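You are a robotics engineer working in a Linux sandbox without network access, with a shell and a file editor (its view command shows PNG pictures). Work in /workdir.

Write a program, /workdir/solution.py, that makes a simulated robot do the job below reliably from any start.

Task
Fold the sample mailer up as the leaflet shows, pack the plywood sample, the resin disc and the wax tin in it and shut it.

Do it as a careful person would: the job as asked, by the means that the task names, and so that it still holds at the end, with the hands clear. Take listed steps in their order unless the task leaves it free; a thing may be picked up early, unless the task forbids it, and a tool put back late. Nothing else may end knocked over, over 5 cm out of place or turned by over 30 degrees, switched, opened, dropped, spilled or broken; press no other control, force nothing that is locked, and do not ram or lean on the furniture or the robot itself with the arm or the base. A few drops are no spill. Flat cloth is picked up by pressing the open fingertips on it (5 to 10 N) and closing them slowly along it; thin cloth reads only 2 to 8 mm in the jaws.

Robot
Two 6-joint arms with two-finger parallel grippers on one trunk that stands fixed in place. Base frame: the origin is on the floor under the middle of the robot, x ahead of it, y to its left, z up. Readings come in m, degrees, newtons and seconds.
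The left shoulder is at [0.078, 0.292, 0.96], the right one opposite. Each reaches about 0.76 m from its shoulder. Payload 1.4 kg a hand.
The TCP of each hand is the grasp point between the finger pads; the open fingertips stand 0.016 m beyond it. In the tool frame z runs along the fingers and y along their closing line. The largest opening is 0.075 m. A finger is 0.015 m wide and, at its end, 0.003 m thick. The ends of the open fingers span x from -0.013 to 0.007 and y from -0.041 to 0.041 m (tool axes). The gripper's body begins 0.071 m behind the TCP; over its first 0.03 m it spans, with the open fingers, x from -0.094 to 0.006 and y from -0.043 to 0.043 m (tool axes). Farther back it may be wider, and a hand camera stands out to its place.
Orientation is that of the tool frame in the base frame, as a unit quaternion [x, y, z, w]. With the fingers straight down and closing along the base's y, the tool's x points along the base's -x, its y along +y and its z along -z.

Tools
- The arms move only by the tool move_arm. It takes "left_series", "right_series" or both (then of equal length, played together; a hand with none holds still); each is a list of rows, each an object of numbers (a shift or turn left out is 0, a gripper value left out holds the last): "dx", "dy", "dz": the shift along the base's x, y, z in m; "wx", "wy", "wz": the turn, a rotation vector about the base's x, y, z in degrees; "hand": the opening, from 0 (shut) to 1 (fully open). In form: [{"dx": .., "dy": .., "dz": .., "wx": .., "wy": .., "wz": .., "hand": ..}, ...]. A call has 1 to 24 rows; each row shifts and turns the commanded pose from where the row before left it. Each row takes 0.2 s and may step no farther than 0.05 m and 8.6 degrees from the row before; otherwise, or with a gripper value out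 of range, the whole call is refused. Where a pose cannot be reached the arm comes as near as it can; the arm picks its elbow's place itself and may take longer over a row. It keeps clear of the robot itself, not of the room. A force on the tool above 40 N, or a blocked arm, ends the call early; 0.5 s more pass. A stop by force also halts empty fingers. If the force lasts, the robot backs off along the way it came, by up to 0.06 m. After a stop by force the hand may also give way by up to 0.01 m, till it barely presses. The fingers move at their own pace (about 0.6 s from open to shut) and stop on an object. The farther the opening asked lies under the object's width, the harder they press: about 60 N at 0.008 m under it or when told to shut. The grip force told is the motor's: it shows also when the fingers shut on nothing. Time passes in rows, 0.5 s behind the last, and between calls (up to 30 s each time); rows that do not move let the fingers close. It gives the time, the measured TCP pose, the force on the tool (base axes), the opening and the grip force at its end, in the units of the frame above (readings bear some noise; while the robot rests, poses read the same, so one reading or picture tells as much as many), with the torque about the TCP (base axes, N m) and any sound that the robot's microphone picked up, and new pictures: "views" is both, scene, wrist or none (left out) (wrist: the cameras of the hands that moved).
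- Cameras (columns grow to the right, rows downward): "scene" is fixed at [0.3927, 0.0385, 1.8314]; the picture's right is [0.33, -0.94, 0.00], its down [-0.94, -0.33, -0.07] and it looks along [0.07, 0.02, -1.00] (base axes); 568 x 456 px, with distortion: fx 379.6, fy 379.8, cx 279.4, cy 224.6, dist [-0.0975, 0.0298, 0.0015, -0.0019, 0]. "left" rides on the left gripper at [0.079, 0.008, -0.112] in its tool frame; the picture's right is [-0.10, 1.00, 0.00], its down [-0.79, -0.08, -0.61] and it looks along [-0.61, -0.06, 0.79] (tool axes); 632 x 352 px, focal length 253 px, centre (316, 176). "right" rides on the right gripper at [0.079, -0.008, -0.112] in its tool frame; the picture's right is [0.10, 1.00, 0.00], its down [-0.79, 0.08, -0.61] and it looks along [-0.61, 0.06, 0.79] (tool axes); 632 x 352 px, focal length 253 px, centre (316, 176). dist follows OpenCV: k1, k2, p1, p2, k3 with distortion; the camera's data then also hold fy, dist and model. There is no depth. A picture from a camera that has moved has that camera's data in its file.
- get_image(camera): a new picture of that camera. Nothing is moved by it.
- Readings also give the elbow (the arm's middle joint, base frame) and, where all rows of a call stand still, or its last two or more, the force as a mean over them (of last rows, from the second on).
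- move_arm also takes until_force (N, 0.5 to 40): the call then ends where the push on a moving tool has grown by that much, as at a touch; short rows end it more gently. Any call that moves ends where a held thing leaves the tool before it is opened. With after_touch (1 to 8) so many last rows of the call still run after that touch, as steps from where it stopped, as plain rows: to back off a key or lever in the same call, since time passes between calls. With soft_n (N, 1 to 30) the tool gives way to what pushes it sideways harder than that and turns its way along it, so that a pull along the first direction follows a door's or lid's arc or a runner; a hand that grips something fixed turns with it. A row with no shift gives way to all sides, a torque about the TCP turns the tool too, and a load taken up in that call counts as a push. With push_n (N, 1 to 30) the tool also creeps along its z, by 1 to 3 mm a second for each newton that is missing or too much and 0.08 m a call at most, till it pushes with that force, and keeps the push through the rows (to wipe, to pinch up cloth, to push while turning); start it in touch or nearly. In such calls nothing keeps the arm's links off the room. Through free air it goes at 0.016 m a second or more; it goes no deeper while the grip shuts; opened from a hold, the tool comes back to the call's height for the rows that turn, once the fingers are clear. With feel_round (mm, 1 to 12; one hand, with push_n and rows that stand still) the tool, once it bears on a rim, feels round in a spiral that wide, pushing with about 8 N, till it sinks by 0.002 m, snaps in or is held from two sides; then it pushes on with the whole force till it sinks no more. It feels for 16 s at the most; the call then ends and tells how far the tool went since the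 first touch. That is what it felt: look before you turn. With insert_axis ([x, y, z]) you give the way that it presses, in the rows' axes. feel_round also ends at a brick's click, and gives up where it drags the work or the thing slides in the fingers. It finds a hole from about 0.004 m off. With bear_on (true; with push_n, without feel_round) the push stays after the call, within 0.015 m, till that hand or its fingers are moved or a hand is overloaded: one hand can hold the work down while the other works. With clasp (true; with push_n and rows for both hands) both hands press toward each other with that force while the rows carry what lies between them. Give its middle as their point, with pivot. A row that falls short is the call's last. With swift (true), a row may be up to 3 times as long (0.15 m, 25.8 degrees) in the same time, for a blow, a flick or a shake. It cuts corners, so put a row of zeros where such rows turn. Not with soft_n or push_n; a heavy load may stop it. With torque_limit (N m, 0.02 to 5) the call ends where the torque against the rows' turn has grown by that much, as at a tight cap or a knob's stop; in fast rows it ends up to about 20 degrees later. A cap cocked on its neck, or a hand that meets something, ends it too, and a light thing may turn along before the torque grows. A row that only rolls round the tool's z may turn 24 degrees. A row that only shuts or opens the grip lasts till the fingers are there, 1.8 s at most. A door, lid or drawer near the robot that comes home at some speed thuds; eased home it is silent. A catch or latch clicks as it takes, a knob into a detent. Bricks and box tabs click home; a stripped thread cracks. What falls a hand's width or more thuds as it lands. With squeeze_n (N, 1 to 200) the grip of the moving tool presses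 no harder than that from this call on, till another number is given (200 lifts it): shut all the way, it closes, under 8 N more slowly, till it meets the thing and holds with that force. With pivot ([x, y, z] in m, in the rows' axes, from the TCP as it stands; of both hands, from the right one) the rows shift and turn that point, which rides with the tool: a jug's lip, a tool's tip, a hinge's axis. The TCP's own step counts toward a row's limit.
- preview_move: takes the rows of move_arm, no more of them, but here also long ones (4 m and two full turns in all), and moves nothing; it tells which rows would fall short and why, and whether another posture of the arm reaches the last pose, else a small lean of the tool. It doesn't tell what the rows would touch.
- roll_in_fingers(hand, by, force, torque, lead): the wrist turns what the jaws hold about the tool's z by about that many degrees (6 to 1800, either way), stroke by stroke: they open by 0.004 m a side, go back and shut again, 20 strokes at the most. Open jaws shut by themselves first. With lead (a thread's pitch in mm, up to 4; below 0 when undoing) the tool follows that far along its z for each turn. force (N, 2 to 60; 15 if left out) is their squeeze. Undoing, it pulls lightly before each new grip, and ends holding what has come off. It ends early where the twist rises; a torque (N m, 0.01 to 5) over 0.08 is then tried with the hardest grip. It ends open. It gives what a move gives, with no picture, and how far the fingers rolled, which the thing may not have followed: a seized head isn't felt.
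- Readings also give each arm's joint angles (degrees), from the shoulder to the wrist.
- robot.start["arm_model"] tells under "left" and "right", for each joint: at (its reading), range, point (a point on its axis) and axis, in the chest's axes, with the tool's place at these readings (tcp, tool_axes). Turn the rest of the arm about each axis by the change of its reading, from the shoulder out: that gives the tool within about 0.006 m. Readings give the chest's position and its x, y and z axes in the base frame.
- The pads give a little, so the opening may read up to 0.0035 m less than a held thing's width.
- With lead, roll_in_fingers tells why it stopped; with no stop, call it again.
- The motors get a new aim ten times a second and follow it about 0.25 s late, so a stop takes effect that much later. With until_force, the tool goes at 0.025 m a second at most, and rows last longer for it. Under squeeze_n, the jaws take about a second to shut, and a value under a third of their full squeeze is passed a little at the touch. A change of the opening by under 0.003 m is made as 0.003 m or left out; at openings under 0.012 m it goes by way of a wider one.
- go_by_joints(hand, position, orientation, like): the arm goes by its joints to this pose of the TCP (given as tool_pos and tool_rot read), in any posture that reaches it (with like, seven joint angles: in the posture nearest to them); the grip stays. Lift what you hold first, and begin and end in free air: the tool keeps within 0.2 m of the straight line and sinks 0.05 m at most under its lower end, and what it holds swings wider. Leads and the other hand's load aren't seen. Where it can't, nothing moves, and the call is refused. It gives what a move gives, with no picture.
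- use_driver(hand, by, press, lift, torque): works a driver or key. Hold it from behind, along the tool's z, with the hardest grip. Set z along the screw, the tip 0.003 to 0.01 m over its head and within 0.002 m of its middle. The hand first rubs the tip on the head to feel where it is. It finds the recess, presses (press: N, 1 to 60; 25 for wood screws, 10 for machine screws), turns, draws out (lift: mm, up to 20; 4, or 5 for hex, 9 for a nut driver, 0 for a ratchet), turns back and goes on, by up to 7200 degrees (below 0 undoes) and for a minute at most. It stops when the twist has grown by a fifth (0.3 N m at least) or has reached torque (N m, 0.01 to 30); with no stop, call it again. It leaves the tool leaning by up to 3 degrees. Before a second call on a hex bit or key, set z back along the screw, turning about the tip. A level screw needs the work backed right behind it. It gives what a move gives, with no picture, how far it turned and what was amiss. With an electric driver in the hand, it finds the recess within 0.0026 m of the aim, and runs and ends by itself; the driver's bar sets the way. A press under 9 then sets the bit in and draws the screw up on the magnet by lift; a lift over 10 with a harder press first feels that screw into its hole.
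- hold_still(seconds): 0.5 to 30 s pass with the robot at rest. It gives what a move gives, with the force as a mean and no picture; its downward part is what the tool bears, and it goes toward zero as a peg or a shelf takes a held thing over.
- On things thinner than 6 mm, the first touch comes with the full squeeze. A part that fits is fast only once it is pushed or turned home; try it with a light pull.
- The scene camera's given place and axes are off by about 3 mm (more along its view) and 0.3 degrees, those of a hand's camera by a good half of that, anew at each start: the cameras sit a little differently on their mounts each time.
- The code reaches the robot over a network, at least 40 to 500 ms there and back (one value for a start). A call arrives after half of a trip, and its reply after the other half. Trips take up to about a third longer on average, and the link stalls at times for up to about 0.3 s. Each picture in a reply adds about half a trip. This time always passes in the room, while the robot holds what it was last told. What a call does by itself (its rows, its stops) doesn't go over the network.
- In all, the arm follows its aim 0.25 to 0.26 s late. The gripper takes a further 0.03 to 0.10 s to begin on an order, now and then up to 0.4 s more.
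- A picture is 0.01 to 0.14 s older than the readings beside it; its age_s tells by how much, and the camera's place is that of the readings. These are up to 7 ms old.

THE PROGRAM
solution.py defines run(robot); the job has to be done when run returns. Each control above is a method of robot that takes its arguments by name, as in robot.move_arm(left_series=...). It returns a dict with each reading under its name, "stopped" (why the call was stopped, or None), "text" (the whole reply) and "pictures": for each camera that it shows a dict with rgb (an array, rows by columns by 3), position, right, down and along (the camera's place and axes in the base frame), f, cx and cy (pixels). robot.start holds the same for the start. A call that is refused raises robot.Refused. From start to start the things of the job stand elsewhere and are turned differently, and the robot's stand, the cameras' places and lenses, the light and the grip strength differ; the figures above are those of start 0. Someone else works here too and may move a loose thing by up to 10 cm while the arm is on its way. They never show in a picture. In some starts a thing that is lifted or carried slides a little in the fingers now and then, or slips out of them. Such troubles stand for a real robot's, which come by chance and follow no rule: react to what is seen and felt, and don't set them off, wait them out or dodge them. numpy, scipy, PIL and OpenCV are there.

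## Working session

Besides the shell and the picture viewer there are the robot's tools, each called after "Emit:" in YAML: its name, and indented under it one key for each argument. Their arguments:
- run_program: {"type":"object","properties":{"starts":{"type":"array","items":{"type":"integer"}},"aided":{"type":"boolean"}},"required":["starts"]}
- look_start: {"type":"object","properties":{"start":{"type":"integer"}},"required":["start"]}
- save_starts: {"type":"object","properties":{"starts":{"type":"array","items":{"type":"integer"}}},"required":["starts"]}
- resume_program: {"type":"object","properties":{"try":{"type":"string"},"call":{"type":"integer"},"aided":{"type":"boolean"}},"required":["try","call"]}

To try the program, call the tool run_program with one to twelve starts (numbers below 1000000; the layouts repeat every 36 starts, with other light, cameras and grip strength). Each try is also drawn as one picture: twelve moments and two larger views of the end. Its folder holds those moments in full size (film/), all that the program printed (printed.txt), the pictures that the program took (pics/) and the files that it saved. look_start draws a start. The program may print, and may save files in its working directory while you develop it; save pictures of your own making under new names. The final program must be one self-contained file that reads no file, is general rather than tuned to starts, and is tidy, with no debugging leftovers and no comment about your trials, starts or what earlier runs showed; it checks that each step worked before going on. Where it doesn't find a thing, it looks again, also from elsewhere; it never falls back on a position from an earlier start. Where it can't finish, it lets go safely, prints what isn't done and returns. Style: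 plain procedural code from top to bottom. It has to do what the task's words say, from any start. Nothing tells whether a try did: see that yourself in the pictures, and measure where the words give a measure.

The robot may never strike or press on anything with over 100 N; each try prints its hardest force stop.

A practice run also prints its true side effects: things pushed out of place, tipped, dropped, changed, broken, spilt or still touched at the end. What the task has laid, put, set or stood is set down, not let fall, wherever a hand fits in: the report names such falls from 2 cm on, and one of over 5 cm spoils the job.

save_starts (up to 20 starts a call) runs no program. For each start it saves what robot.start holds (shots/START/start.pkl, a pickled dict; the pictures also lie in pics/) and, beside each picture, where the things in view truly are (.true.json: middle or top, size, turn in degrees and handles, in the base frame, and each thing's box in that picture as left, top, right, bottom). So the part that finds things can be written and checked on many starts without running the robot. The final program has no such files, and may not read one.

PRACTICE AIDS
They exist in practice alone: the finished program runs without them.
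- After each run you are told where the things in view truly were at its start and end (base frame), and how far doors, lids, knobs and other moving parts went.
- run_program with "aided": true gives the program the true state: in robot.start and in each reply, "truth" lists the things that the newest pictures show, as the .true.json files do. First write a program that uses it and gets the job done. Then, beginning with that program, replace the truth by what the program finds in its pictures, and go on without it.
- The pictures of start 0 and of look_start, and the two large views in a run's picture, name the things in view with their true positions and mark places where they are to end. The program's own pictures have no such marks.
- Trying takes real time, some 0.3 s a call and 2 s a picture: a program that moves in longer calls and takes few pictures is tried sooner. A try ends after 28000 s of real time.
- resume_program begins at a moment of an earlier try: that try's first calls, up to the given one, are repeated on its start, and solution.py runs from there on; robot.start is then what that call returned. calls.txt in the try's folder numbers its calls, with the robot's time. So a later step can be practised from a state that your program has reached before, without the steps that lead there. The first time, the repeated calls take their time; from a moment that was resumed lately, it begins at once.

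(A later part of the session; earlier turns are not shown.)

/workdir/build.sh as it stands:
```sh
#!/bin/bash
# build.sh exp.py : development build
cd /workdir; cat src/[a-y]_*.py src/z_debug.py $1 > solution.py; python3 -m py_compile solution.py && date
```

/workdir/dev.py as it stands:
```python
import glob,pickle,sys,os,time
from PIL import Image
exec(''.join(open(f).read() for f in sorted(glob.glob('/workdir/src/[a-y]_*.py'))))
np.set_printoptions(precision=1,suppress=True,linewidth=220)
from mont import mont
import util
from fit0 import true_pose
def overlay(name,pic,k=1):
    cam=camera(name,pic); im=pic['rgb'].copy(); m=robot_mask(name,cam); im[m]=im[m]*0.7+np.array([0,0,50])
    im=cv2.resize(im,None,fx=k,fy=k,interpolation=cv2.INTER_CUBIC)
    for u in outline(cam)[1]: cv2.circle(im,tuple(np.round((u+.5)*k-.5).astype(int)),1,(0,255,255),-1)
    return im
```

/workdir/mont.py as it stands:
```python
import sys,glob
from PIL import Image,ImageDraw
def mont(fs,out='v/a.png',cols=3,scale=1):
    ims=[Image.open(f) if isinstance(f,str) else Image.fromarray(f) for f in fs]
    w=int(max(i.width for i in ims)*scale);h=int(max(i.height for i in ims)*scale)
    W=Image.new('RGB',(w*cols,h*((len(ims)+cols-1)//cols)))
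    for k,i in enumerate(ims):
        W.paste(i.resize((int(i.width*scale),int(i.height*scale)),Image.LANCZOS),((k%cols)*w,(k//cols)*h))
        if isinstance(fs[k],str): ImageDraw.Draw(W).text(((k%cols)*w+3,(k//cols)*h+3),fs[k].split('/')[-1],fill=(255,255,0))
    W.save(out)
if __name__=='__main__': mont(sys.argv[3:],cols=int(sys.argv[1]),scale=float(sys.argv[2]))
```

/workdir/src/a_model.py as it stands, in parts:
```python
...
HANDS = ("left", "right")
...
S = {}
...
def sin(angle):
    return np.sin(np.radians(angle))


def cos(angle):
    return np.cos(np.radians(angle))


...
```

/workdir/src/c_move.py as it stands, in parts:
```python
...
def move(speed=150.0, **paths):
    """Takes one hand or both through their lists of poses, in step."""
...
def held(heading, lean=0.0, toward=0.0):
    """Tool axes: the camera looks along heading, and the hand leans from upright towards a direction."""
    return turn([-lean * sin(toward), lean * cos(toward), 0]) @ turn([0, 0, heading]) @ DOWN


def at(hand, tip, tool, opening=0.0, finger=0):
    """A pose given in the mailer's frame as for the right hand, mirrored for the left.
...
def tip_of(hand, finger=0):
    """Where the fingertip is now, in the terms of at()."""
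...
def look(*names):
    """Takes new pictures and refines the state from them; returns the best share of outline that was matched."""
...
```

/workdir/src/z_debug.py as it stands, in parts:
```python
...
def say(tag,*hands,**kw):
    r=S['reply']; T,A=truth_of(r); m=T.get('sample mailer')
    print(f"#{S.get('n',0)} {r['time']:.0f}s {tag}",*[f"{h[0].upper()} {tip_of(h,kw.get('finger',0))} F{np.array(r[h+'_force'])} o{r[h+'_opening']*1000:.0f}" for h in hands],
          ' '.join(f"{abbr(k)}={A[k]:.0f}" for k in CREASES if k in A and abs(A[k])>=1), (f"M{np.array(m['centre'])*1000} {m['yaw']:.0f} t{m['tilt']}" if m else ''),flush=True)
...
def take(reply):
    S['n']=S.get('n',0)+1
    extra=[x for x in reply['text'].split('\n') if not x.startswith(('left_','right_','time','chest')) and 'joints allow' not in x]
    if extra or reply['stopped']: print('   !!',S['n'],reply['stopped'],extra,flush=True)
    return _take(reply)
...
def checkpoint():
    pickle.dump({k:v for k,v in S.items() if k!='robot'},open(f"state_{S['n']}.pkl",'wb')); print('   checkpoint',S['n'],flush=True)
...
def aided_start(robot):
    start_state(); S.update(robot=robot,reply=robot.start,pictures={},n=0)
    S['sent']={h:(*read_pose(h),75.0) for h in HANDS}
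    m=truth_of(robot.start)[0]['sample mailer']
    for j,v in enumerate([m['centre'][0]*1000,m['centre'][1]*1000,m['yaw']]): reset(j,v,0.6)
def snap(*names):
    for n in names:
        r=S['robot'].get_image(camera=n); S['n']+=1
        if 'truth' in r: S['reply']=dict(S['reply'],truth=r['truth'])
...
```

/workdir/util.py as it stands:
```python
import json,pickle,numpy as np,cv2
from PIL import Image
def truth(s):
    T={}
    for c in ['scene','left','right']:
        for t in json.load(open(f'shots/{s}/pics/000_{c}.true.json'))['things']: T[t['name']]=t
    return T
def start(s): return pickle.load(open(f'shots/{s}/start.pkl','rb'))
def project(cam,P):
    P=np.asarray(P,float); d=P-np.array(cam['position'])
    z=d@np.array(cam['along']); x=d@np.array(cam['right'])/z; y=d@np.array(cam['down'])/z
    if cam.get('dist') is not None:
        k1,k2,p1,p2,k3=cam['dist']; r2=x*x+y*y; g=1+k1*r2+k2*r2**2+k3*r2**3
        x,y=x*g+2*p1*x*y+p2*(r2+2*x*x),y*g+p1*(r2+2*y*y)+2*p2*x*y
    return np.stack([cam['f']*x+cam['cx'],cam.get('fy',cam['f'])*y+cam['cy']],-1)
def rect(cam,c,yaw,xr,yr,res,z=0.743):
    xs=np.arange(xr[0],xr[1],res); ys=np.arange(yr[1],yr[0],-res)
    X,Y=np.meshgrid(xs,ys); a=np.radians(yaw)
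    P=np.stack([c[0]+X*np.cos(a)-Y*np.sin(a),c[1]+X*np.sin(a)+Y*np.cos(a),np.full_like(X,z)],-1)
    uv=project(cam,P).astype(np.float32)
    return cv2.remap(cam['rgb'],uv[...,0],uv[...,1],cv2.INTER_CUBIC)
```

Emit:
run_program:
  starts: [15]
  aided: true

```text
start 15: the program ran to its end; ended at 60 s after 42 calls; force stops 1, the hardest at 40 N; side effects: sample box is still touched; picture: runs/005_start15/film.png
truly, at the start (base frame, m): sample mailer middle [0.393, 0.075, 0.741], turned -89.0 degrees; plywood sample middle [0.452, -0.227, 0.749], turned -45.0 degrees; sample mailer inside top [0.397, 0.075, 0.743], turned -89.0 degrees; resin disc middle [0.531, -0.104, 0.748], turned 92.0 degrees; wax tin middle [0.273, 0.337, 0.749], turned 83.0 degrees; sample mailer right front ear middle [0.32, -0.041, 0.741], turned to -0.0 degrees (shut 90.0, open 0.0); sample mailer left front ear middle [0.318, 0.189, 0.741], turned to -0.0 degrees (shut 90.0, open 0.0); sample mailer left outer wall middle [0.392, 0.202, 0.741], turned to -0.0 degrees (shut 90.0, open 0.0); sample mailer right outer wall middle [0.394, -0.053, 0.741], turned to -0.0 degrees (shut 90.0, open 0.0); sample mailer right wall top middle [0.395, -0.085, 0.741], turned to -0.0 degrees (shut 90.0, open 0.0); sample mailer left wall top middle [0.392, 0.235, 0.741], turned to -0.0 degrees (shut 90.0, open 0.0); sample mailer right inner wall middle [0.395, -0.116, 0.741], turned to -0.0 degrees (shut 90.0, open 0.0); sample mailer front wall middle [0.318, 0.074, 0.741], turned to 0.0 degrees (shut 90.0, open 0.0); sample mailer left inner wall middle [0.391, 0.266, 0.741], turned to -0.0 degrees (shut 90.0, open 0.0); sample mailer left back ear middle [0.466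, 0.191, 0.741], turned to 0.0 degrees (shut 90.0, open 0.0); sample mailer back wall middle [0.469, 0.076, 0.741], turned to -0.0 degrees (shut 90.0, open 0.0)
truly, at the end (base frame, m): sample mailer middle [0.395, 0.077, 0.741], turned -89.0 degrees; plywood sample middle [0.452, -0.227, 0.749], turned -45.0 degrees; resin disc middle [0.531, -0.104, 0.748], turned 92.0 degrees; wax tin middle [0.273, 0.337, 0.749], turned 83.0 degrees; sample mailer right outer wall middle [0.397, -0.051, 0.742], turned to 0.2 degrees (shut 90.0, open 0.0); sample mailer right back ear middle [0.471, -0.037, 0.742], turned to 0.1 degrees (shut 90.0, open 0.0); sample mailer right wall top middle [0.398, -0.083, 0.742], turned to -0.0 degrees (shut 90.0, open 0.0); sample mailer front wall middle [0.32, 0.075, 0.742], turned to 1.1 degrees (shut 90.0, open 0.0); sample mailer right front ear middle [0.323, -0.04, 0.742], turned to 0.0 degrees (shut 90.0, open 0.0); sample mailer left front ear middle [0.32, 0.19, 0.742], turned to -0.0 degrees (shut 90.0, open 0.0); sample mailer left outer wall middle [0.394, 0.204, 0.741], turned to 0.0 degrees (shut 90.0, open 0.0); sample mailer back wall middle [0.471, 0.078, 0.742], turned to 0.0 degrees (shut 90.0, open 0.0); sample mailer right inner wall middle [0.398, -0.115, 0.742], turned to -0.0 degrees (shut 90.0, open 0.0); sample mailer left back ear middle [0.468, 0.193, 0.742], turned to 0.0 degrees (shut 90.0, open 0.0); sample mailer right lid wing middle [0.546, -0.029, 0.742], turned to 0.0 degrees (shut 90.0, open 0.0); sample mailer left inner wall middle [0.393, 0.268, 0.741], turned to -0.0 degrees (shut 90.0, open 0.0)
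truly, parts that move: sample mailer right front ear turns from 90 (shut) to 0 (open) degrees: -0 at the start, -0 to -0 on the way, 0 at the end; sample mailer left front ear turns from 90 (shut) to 0 (open) degrees: -0 at the start, -0 to -0 on the way, -0 at the end; sample mailer left outer wall turns from 90 (shut) to 0 (open) degrees: -0 at the start, -0 to -0 on the way, 0 at the end; sample mailer right outer wall turns from 90 (shut) to 0 (open) degrees: -0 at the start, -0 to 0.3 on the way, 0.2 at the end; sample mailer right wall top turns from 90 (shut) to 0 (open) degrees: -0 at the start, -0 to -0 on the way, -0 at the end; sample mailer left wall top turns from 90 (shut) to 0 (open) degrees: -0 at the start, -0 to -0 on the way, -0 at the end; sample mailer right inner wall turns from 90 (shut) to 0 (open) degrees: -0 at the start, -0 to -0 on the way, -0 at the end; sample mailer front wall turns from 90 (shut) to 0 (open) degrees: 0 at the start, 0 to 1.1 on the way, 1.1 at the end
67.3  7.8  3.4] F[-5.8 -7.7 23.8] o0  M[393.  75. 741.] -89 t0
   checkpoint 16
#17 20s down 3 L [  45.  -110.9    4.6] F[-0.3 -1.2  8. ] o30  M[393.  75. 741.] -89 t0
#18 21s down 1 L [  45.3 -111.1    4.2] F[-1.6 -1.5 14.1] o30  M[393.  75. 741.] -89 t0
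#19 23s down -1 L [  45.7 -111.1    3.5] F[-6.4 -1.1 23.2] o30  M[393.  75. 741.] -89 t0
#20 24s in -105 L [  46.2 -110.3    3.6] F[-9.1 -2.4 26.4] o30  M[393.  75. 741.] -89 t0
#21 25s in -103 L [  46.4 -110.1    3.6] F[-9.  -2.2 25.6] o30  M[393.  75. 741.] -89 t0
#22 27s in -101 L [  46.5 -110.     3.5] F[-10.   -2.7  26.9] o30  M[393.  75. 741.] -89 t0
#23 28s in -99 L [  46.8 -109.9    3.2] F[-10.6  -2.9  29.3] o30  M[393.  75. 741.] -89 t0
#25 29s arc 4 L [  46.1 -109.9    4.1] F[-4.4 -4.7 14.9] o30  M[393.  76. 741.] -89 t0
#26 30s arc 8 L [  45.4 -104.8    5.5] F[-0.6 -1.4  1.6] o30  M[393.  76. 741.] -89 t0
#27 31s arc 15 L [  45.4 -101.4   11.5] F[ 1.9 -1.2 -2.9] o30 front=1 M[393.  76. 741.] -89 t0
#28 33s arc 25 L [ 43.6 -95.5  19.4] F[ 0.4  0.2 -2.2] o30 front=1 M[394.  76. 741.] -89 t0
#29 34s arc 40 L [ 43.2 -87.6  32.6] F[-1.1 -0.2 -0.7] o30 front=1 M[394.  76. 741.] -89 t0
#30 36s arc 60 L [ 44.8 -74.2  44.7] F[ 0.2 -0.9 -1.6] o30 front=1 M[394.  76. 741.] -89 t0
#32 38s arc 60 L [ 45.5 -70.2  40.9] F[ 0.2 -0.3 -2.1] o30 front=1 M[394.  76. 741.] -89 t0
#33 39s back L [ 44.5 -94.2   9.3] F[0.5 0.6 1.4] o30 front=1 M[394.  76. 741.] -89 t0
#34 42s arc 90 L [ 51.2 -51.8  47.7] F[-6.6  5.1  2.8] o30 front=1 M[394.  76. 741.] -89 t0
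#35 43s back L [ 46.  -82.6  31.5] F[0.7 0.3 0.8] o30 front=1 M[394.  76. 741.] -89 t0
#36 45s arc 110 L [ 52.4 -47.9  44.4] F[-12.9   3.    5.9] o29 front=1 M[394.  76. 741.] -89 t0
#37 47s back L [ 46.1 -69.5  40.5] F[ 2.2 -2.7 -1.4] o30 front=1 M[394.  76. 741.] -89 t0
   !! 38 stopped in row 6 (left hand): the force on the tool passed its limit at 40 N (the readings are from after the stop) (hand on the other arm); the commanded pose is now the measured one ['stops so far: 1, the hardest at 40 N', 'stopped in row 6 (left hand): the force on the tool passed its limit at 40 N (the readings are from after the stop) (hand on the other arm); the commanded pose is now the measured one']
#38 49s arc 130 L [ 54.  -50.   41.2] F[ 0.3 -0.7 -0.3] o30 front=1 M[394.  76. 741.] -89 t0
   !! 39 None ['stops so far: 1, the hardest at 40 N']
#39 51s back L [ 48.  -51.1  46.5] F[ 5.1 -2.4 -4.4] o30 front=1 M[395.  76. 742.] -89 t0
#39 60s wait front=1 M[395.  77. 741.] -89 t0
```

```bash
cd /workdir; d=$(ls -d runs/* | tail -1); echo $d; head -c 3500 $d/printed.txt; python3 mont.py 2 1 $(ls $d/pics/*.png | tail -4)
```

```text
runs/005_start15
[-0.7 -0.  -0.2  1.  -0.9  3.4  0.5 -0.6  0.9 -2.6  0.1 -1.5  0.   0.  -0.1  1.6 -0.7 -0.6 -0.1  0.1 -0.   1.7 -0.8 -0.4]
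#7 7s above R [68.8  9.2 21. ] F[-2.2 -1.8  0.2] o0  M[393.  75. 741.] -89 t0
#8 8s press 6 R [68.8  9.8  6.4] F[-1.3  0.1  1.8] o0  M[393.  75. 741.] -89 t0
#9 10s press 3 R [68.6  9.4  5.8] F[-2.1 -1.7  6.8] o0  M[393.  75. 741.] -89 t0
#10 11s press 1 R [67.8  9.   5.3] F[-1.6 -1.3  8.6] o0  M[393.  75. 741.] -89 t0
#11 12s press -1 R [67.5  8.1  5.1] F[ 0.3 -1.1 11.3] o0  M[393.  75. 741.] -89 t0
#12 14s press -3 R [67.5  7.8  4.7] F[-1.6 -3.1 14.4] o0  M[393.  75. 741.] -89 t0
#13 15s press -5 R [67.2  7.9  3.8] F[-5.  -7.  20.1] o0  M[393.  75. 741.] -89 t0
#14 16s press -8 R [67.3  7.8  3.4] F[-5.8 -7.7 23.8] o0  M[393.  75. 741.] -89 t0
   checkpoint 16
#17 20s down 3 L [  45.  -110.9    4.6] F[-0.3 -1.2  8. ] o30  M[393.  75. 741.] -89 t0
#18 21s down 1 L [  45.3 -111.1    4.2] F[-1.6 -1.5 14.1] o30  M[393.  75. 741.] -89 t0
#19 23s down -1 L [  45.7 -111.1    3.5] F[-6.4 -1.1 23.2] o30  M[393.  75. 741.] -89 t0
#20 24s in -105 L [  46.2 -110.3    3.6] F[-9.1 -2.4 26.4] o30  M[393.  75. 741.] -89 t0
#21 25s in -103 L [  46.4 -110.1    3.6] F[-9.  -2.2 25.6] o30  M[393.  75. 741.] -89 t0
#22 27s in -101 L [  46.5 -110.     3.5] F[-10.   -2.7  26.9] o30  M[393.  75. 741.] -89 t0
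#23 28s in -99 L [  46.8 -109.9    3.2] F[-10.6  -2.9  29.3] o30  M[393.  75. 741.] -89 t0
#25 29s arc 4 L [  46.1 -109.9    4.1] F[-4.4 -4.7 14.9] o30  M[393.  76. 741.] -89 t0
#26 30s arc 8 L [  45.4 -104.8    5.5] F[-0.6 -1.4  1.6] o30  M[393.  76. 741.] -89 t0
#27 31s arc 15 L [  45.4 -101.4   11.5] F[ 1.9 -1.2 -2.9] o30 front=1 M[393.  76. 741.] -89 t0
#28 33s arc 25 L [ 43.6 -95.5  19.4] F[ 0.4  0.2 -2.2] o30 front=1 M[394.  76. 741.] -89 t0
#29 34s arc 40 L [ 43.2 -87.6  32.6] F[-1.1 -0.2 -0.7] o30 front=1 M[394.  76. 741.] -89 t0
#30 36s arc 60 L [ 44.8 -74.2  44.7] F[ 0.2 -0.9 -1.6] o30 front=1 M[394.  76. 741.] -89 t0
#32 38s arc 60 L [ 45.5 -70.2  40.9] F[ 0.2 -0.3 -2.1] o30 front=1 M[394.  76. 741.] -89 t0
#33 39s back L [ 44.5 -94.2   9.3] F[0.5 0.6 1.4] o30 front=1 M[394.  76. 741.] -89 t0
#34 42s arc 90 L [ 51.2 -51.8  47.7] F[-6.6  5.1  2.8] o30 front=1 M[394.  76. 741.] -89 t0
#35 43s back L [ 46.  -82.6  31.5] F[0.7 0.3 0.8] o30 front=1 M[394.  76. 741.] -89 t0
#36 45s arc 110 L [ 52.4 -47.9  44.4] F[-12.9   3.    5.9] o29 front=1 M[394.  76. 741.] -89 t0
#37 47s back L [ 46.1 -69.5  40.5] F[ 2.2 -2.7 -1.4] o30 front=1 M[394.  76. 741.] -89 t0
   !! 38 stopped in row 6 (left hand): the force on the tool passed its limit at 40 N (the readings are from after the stop) (hand on the other arm); the commanded pose is now the measured one ['stops so far: 1, the hardest at 40 N', 'stopped in row 6 (left hand): the force on the tool passed its limit at 40 N (the readings are from after the stop) (hand on the other arm); the commanded pose is now the measured one']
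#38 49s arc 130 L [ 54.  -50.   41.2] F[ 0.3 -0.7 -0.3] o30 front=1 M[394.  76. 741.] -89 t0
   !! 39 None ['stops so far: 1, the hardest at 40 N']
#39 51s back L [ 48.  -51.1  46.5] F[ 5.1 -2.4 -4.4] o30 front=1 M[395.  76. 742.] -89 t0
#39 60s wait front=1 M[395.  77. 741.] -89 t0
```

View /workdir/v/a.png

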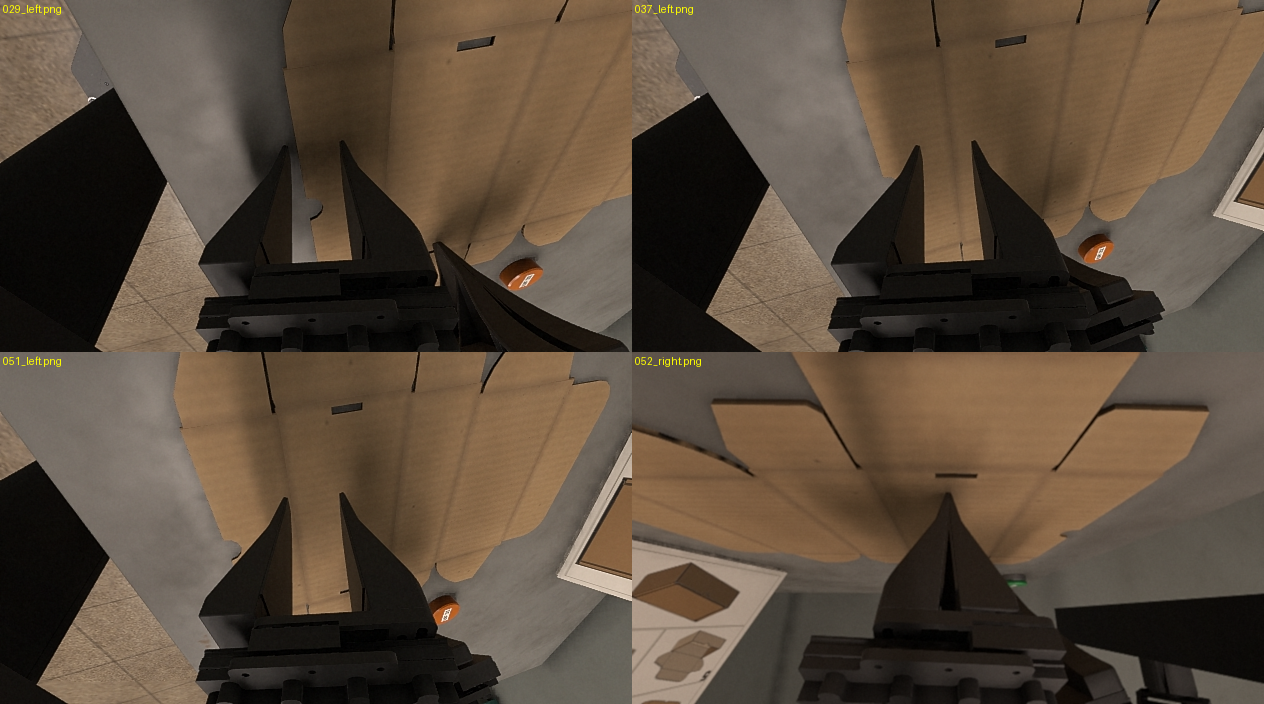

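```bash
cd /workdir; head -20 runs/005_start15/calls.txt | tr '\n' ';'; tail -2 runs/005_start15/calls.txt
python3 - <<'E'
import re
s=open('/workdir/src/z_debug.py').read()
s=s.replace("""print(f"#{S.get('n',0)} {r['time']:.0f}s {tag}\"""","""print(f"#{S.get('n',0)} {r['time']:.0f}s/{time.time()-T0:.0f} {tag}\"""").replace("LOG=[]","LOG=[]; T0=time.time()")
open('/workdir/src/z_debug.py','w').write(s)
E
cat > exp.py <<'E'
def experiment(robot):
    aided_start(robot)
    both=lambda *a,**k:{h:[at(h,*a,**k)] for h in HANDS}
    move(**both((150,0,120),held(100),0)); look('left','right')
    move(**both((140,0,50),held(180,10,0),0)); look('left','right')
    H=held(90,40,0)
    move(right=[at('right',(60,15,40),H),at('right',(60,15,10),H)]); look('right')
    move(right=[at('right',(60,15,-1),H)],speed=30); say('press','right'); checkpoint()
    for lean in (0,45,30,15):
        T=held(180,lean,270); f=1 if (T@[0,1,0])[1]<0 else -1
        op=0 if lean==0 else 30
        P=lambda y,z:at('left',(45,y,z),T,op,f)
        y0=-111 if lean else -113
        move(left=[P(y0,40),P(y0,11)]); look('left'); say(f'LEAN {lean}','left',finger=f)
        move(left=[P(y0,-3)],speed=10,until_force=3); say('touch','left',finger=f)
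        z0=tip_of('left',f)[2]
        move(left=[P(y0,z0),P(-104,z0)],speed=15); say('slide','left',finger=f)
        move(left=[P(-99,z0)],speed=15); say('push','left',finger=f)
        move(left=[P(-96,z0)],speed=15); say('push','left',finger=f)
        arc=lambda a,r:P(-46.5-r*cos(a),z0+r*sin(a))
        move(left=[arc(5,49.5)],speed=15); say('up5','left',finger=f)
        move(left=[arc(12,49.5)],speed=15); say('up12','left',finger=f)
        if lean!=15: move(left=[P(-120,12),P(-120,40)])
    snap('left')
    move(left=[arc(a,49) for a in (20,30)],speed=60); say('30','left',finger=f)
    for top in (45,70,90,110,130):
        move(left=[arc(a,48) for a in range(top-30,top+1,10)]*1,speed=60); say(f'arc {top}','left',finger=f)
        move(left=[arc(a,48) for a in range(top-10,top-51,-10) if a>5],speed=60); say(f'back','left',finger=f)
    take(robot.hold_still(seconds=5)); say('wait')
    snap('left')
E
./build.sh exp.py
```

```text
1 1.5 s move_arm;2 1.7 s get_image;3 2.1 s get_image;4 5.0 s move_arm;5 5.2 s get_image;6 5.5 s get_image;7 7.0 s move_arm;8 8.4 s move_arm;9 9.7 s move_arm;10 11.0 s move_arm;11 12.3 s move_arm;12 13.6 s move_arm;13 14.9 s move_arm;14 16.2 s move_arm;15 18.3 s move_arm;16 18.4 s get_image;17 20.1 s move_arm;18 21.4 s move_arm;19 22.7 s move_arm;20 24.0 s move_arm;41 60.0 s get_image
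42 60.2 s get_image
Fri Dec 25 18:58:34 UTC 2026
```

Emit:
run_program:
  starts: [15]
  aided: true

```text
start 15: the program ran to its end; ended at 79 s after 58 calls; force stops 0; side effects: none; picture: runs/006_start15/film.png
truly, at the start (base frame, m): sample mailer middle [0.393, 0.075, 0.741], turned -89.0 degrees; plywood sample middle [0.452, -0.227, 0.749], turned -45.0 degrees; sample mailer inside top [0.397, 0.075, 0.743], turned -89.0 degrees; resin disc middle [0.531, -0.104, 0.748], turned 92.0 degrees; wax tin middle [0.273, 0.337, 0.749], turned 83.0 degrees; sample mailer right front ear middle [0.32, -0.041, 0.741], turned to -0.0 degrees (shut 90.0, open 0.0); sample mailer left front ear middle [0.318, 0.189, 0.741], turned to -0.0 degrees (shut 90.0, open 0.0); sample mailer left outer wall middle [0.392, 0.202, 0.741], turned to -0.0 degrees (shut 90.0, open 0.0); sample mailer right outer wall middle [0.394, -0.053, 0.741], turned to -0.0 degrees (shut 90.0, open 0.0); sample mailer right wall top middle [0.395, -0.085, 0.741], turned to -0.0 degrees (shut 90.0, open 0.0); sample mailer left wall top middle [0.392, 0.235, 0.741], turned to -0.0 degrees (shut 90.0, open 0.0); sample mailer right inner wall middle [0.395, -0.116, 0.741], turned to -0.0 degrees (shut 90.0, open 0.0); sample mailer front wall middle [0.318, 0.074, 0.741], turned to 0.0 degrees (shut 90.0, open 0.0); sample mailer left inner wall middle [0.391, 0.266, 0.741], turned to -0.0 degrees (shut 90.0, open 0.0); sample mailer left back ear middle [0.466, 0.191, 0.741], turned to 0.0 degrees (shut 90.0, open 0.0); sample mailer back wall middle [0.469, 0.076, 0.741], turned to -0.0 degrees (shut 90.0, open 0.0)
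truly, at the end (base frame, m): sample mailer middle [0.401, 0.076, 0.742], turned -90.0 degrees; plywood sample middle [0.452, -0.227, 0.749], turned -45.0 degrees; sample mailer inside top [0.405, 0.076, 0.743], turned -90.0 degrees; resin disc middle [0.531, -0.104, 0.748], turned 92.0 degrees; wax tin middle [0.273, 0.337, 0.749], turned 83.0 degrees; sample mailer right outer wall middle [0.4, -0.052, 0.742], turned to -0.0 degrees (shut 90.0, open 0.0); sample mailer front wall middle [0.325, 0.076, 0.742], turned to -0.0 degrees (shut 90.0, open 0.0); sample mailer right back ear middle [0.474, -0.039, 0.742], turned to 0.0 degrees (shut 90.0, open 0.0); sample mailer right wall top middle [0.4, -0.084, 0.742], turned to -0.0 degrees (shut 90.0, open 0.0); sample mailer right front ear middle [0.326, -0.039, 0.742], turned to 0.0 degrees (shut 90.0, open 0.0); sample mailer left front ear middle [0.327, 0.191, 0.742], turned to 0.0 degrees (shut 90.0, open 0.0); sample mailer back wall middle [0.476, 0.076, 0.742], turned to -0.0 degrees (shut 90.0, open 0.0); sample mailer left outer wall middle [0.401, 0.203, 0.742], turned to 0.0 degrees (shut 90.0, open 0.0); sample mailer right inner wall middle [0.4, -0.115, 0.742], turned to -0.0 degrees (shut 90.0, open 0.0); sample mailer left wall top middle [0.401, 0.236, 0.742], turned to -0.0 degrees (shut 90.0, open 0.0); sample mailer right lid wing middle [0.549, -0.033, 0.742], turned to 0.0 degrees (shut 90.0, open 0.0)
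truly, parts that move: sample mailer right front ear turns from 90 (shut) to 0 (open) degrees: -0 at the start, -0 to -0 on the way, 0 at the end; sample mailer left front ear turns from 90 (shut) to 0 (open) degrees: -0 at the start, -0 to -0 on the way, 0 at the end; sample mailer left outer wall turns from 90 (shut) to 0 (open) degrees: -0 at the start, -0 to -0 on the way, 0 at the end; sample mailer right outer wall turns from 90 (shut) to 0 (open) degrees: -0 at the start, -0 to -0 on the way, -0 at the end; sample mailer right wall top turns from 90 (shut) to 0 (open) degrees: -0 at the start, -0 to -0 on the way, -0 at the end; sample mailer left wall top turns from 90 (shut) to 0 (open) degrees: -0 at the start, -0 to -0 on the way, -0 at the end; sample mailer right inner wall turns from 90 (shut) to 0 (open) degrees: -0 at the start, -0 to -0 on the way, -0 at the end; sample mailer front wall turns from 90 (shut) to 0 (open) degrees: 0 at the start, 0 to 0 on the way, -0 at the end
as the tool got"]
#30 38s/69 touch L [  48.7 -107.6   31.9] F[-0.8  0.7 -1. ] o30  M[394.  76. 741.] -89 t0
#31 40s/71 slide L [  43.8 -102.3   33.4] F[-1.2  0.5  0.4] o30  M[394.  76. 741.] -89 t0
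#32 41s/72 push L [ 44.3 -97.7  33.1] F[-2.1  0.6  1. ] o30  M[394.  76. 741.] -89 t0
#33 42s/73 push L [ 43.8 -94.7  32.5] F[-1.4  1.9  0.6] o30  M[394.  76. 741.] -89 t0
#34 43s/74 up5 L [ 44.  -94.5  36.6] F[-0.2 -0.8 -4. ] o30  M[394.  76. 741.] -89 t0
#35 44s/75 up12 L [ 43.9 -93.3  42.9] F[ 1.2 -3.3 -3.7] o30  M[394.  76. 741.] -89 t0
#38 47s/80 LEAN 15 L [  44.  -108.9   14.1] F[-1.5  0.7  1.9] o30  M[394.  76. 741.] -89 t0
   !! 39 stopped in row 6 (left hand): the force on the tool changed by as much as was asked; the commanded pose now lies on the row's line, as far along as the tool got ["stopped in row 6 (left hand): the force on the tool changed by as much as was asked; the commanded pose now lies on the row's line, as far along as the tool got"]
#39 49s/82 touch L [  45.  -108.3    5.4] F[-0.2 -2.2  1.1] o30  M[394.  76. 741.] -89 t0
#40 50s/84 slide L [  42.5 -104.3    6.6] F[-1.5  0.9  0.5] o30  M[394.  76. 741.] -89 t0
#41 52s/86 push L [  43.3 -100.1    6.5] F[-1.7  1.1  1.6] o30  M[397.  76. 742.] -90 t0
#42 53s/89 push L [ 43.1 -97.3   5.4] F[-1.7  1.   1.1] o30  M[400.  76. 742.] -90 t0
#43 54s/90 up5 L [ 43.3 -96.3   9.4] F[-0.1 -0.1 -1.1] o30  M[401.  76. 742.] -90 t0
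#44 55s/91 up12 L [ 43.4 -95.9  14.3] F[-1.2 -0.5 -2.4] o30  M[401.  76. 742.] -90 t0
#46 56s/93 30 L [ 44.  -89.7  30.2] F[ 0.5 -0.3 -2.1] o30  M[401.  76. 742.] -90 t0
#47 58s/95 arc 45 L [ 44.4 -81.4  38.3] F[-1.  -0.7 -2.2] o30  M[401.  76. 742.] -90 t0
#48 59s/97 back L [ 42.4 -94.2  18.8] F[-1.9  2.6  2.4] o30  M[401.  76. 742.] -90 t0
#49 61s/98 arc 70 L [ 43.3 -64.9  49.9] F[-2.5  1.8  0.3] o30  M[401.  76. 742.] -90 t0
#50 62s/100 back L [ 44.  -94.1  22.1] F[-0.8  1.1  2. ] o30  M[401.  76. 742.] -90 t0
#51 64s/102 arc 90 L [ 44.3 -47.   52.5] F[-3.   1.2  0.6] o30  M[401.  76. 742.] -90 t0
#52 66s/104 back L [ 42.7 -85.   36.3] F[-0.8  2.7  2.6] o30  M[401.  76. 742.] -90 t0
#53 68s/105 arc 110 L [ 42.5 -32.4  50.7] F[-2.9  1.4  0.2] o30  M[401.  76. 742.] -90 t0
#54 70s/108 back L [ 42.4 -71.7  46.5] F[ 1.7 -0.2  0.1] o30  M[401.  76. 742.] -90 t0
#55 72s/109 arc 130 L [ 43.3 -15.8  42.6] F[-1.6  0.5  0.8] o30  M[401.  76. 742.] -90 t0
#56 73s/111 back L [ 43.5 -55.1  51.3] F[ 2.3 -1.9 -0.2] o30  M[401.  76. 742.] -90 t0
#57 79s/116 wait  M[401.  76. 742.] -90 t0
```

```bash
cd /workdir; d=$(ls -d runs/* | tail -1); echo $d; head -c 2800 $d/printed.txt; python3 mont.py 2 1 $(ls $d/pics/*.png | tail -2)
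```

```text
runs/006_start15
#9 11s/15 press R [58.2 14.5  1.3] F[3.9 0.7 0.5] o0  M[393.  76. 741.] -89 t0
   checkpoint 9
   pic 11 left 0.58
#11 13s/21 LEAN 0 L [  45.4 -112.4   10.5] F[ 0.4 -0.8  2.2] o0  M[394.  76. 741.] -89 t0
   !! 12 stopped in row 3 (left hand): the force on the tool changed by as much as was asked; the commanded pose now lies on the row's line, as far along as the tool got ["stopped in row 3 (left hand): the force on the tool changed by as much as was asked; the commanded pose now lies on the row's line, as far along as the tool got"]
#12 14s/23 touch L [  44.8 -113.8    8.2] F[0.3 0.1 0.2] o0  M[394.  76. 742.] -89 t0
#13 16s/26 slide L [  43.4 -102.7    9.6] F[-2.3 -0.2  0.7] o0  M[394.  76. 741.] -89 t0
#14 17s/28 push L [ 44.4 -97.8   8.4] F[-2.3  1.   1.1] o0  M[394.  76. 741.] -89 t0
#15 18s/30 push L [ 45.4 -95.4   7.4] F[-1.7  1.9  0.7] o0  M[394.  76. 741.] -89 t0
#16 19s/32 up5 L [ 45.5 -93.7  11.5] F[ 0.3 -2.1 -1.5] o0  M[394.  76. 741.] -89 t0
#17 21s/34 up12 L [ 45.1 -93.5  17.6] F[ 0.   0.1 -2.4] o0  M[394.  76. 741.] -89 t0
   !! 19 None ["left hand out of reach, approached as far as the arm can: row 7 (row 7: the arm would meet the robot's body; short by 0.01 m and 0.0 degrees)"]
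#20 24s/42 LEAN 45 L [  45.5 -107.6   20. ] F[-0.4  0.4  2.9] o30  M[394.  76. 741.] -89 t0
#21 27s/47 touch L [  45.9 -107.1   20. ] F[-1.  -0.3  1.5] o30  M[394.  76. 741.] -89 t0
#22 30s/53 slide L [ 47.7 -99.3  41.5] F[-1.4  1.1 -0.4] o30  M[394.  76. 741.] -89 t0
#23 31s/55 push L [ 47.5 -95.4  42.3] F[-1.7  0.3 -0.8] o30  M[394.  76. 741.] -89 t0
#24 32s/56 push L [ 47.3 -91.7  42.5] F[-1.3  0.5  1.5] o30  M[394.  76. 741.] -89 t0
#25 33s/58 up5 L [ 46.5 -91.3  46.3] F[-0.6 -0.6 -1.8] o30  M[394.  76. 741.] -89 t0
#26 34s/61 up12 L [ 46.4 -90.5  51.2] F[ 1.1 -2.3 -2.5] o30  M[394.  76. 741.] -89 t0
#29 37s/67 LEAN 30 L [  49.2 -108.    33.2] F[0.6 0.2 2.6] o30  M[394.  76. 741.] -89 t0
   !! 30 stopped in row 2 (left hand): the force on the tool changed by as much as was asked; the commanded pose now lies on the row's line, as far along as the tool got ["stopped in row 2 (left hand): the force on the tool changed by as much as was asked; the commanded pose now lies on the row's line, as far along as the tool got"]
#30 38s/69 touch L [  48.7 -107.6   31.9] F[-0.8  0.7 -1. ] o30  M[394.  76. 741.] -89 t0
#31 40s/71 slide L [  43.8 -102.3   33.4] F[-1.2  0.5  0.4] o30  M[394.  76. 741.] -89 t0
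#32 41s/72 push L [ 44.3 -97.7  33.1] F[-2.1  0.6  1. ] o30  M[394.  76. 741.] -89 t0
#33 42s/73 push L [ 43.8 -94.7  32.5] F[-1.4  1.9  0.6] o30  M[394.  76. 741.] -89 t0
#34 43s/74 up5 L [ 44.  -94.5  36.6] F[-0.2 -0.8 -4. ] o30  M[394.  76. 741.] -89 t0
#35 44s/75 up12 L [ 43.9 -93.3  42.9] F[ 1.2 -3.3 -3.7] o30  M[394.  76. 741.] -89 t0
#38 47s/80 LEAN 15 L [  44.
```

```bash
cd /workdir && ls && wc -l src/*.py && cat build.sh
```

```text
__pycache__
build.sh
dev.py
exp.py
fit0.py
fit1.py
geo.py
lib0.py
mont.py
pics
runs
shots
solution.py
src
start0
t1.py
util.py
v
  157 src/a_model.py
  261 src/b_see.py
   87 src/c_move.py
   48 src/z_debug.py
  553 total
#!/bin/bash
# build.sh exp.py : development build
cd /workdir; cat src/[a-y]_*.py src/z_debug.py $1 > solution.py; python3 -m py_compile solution.py && date
```

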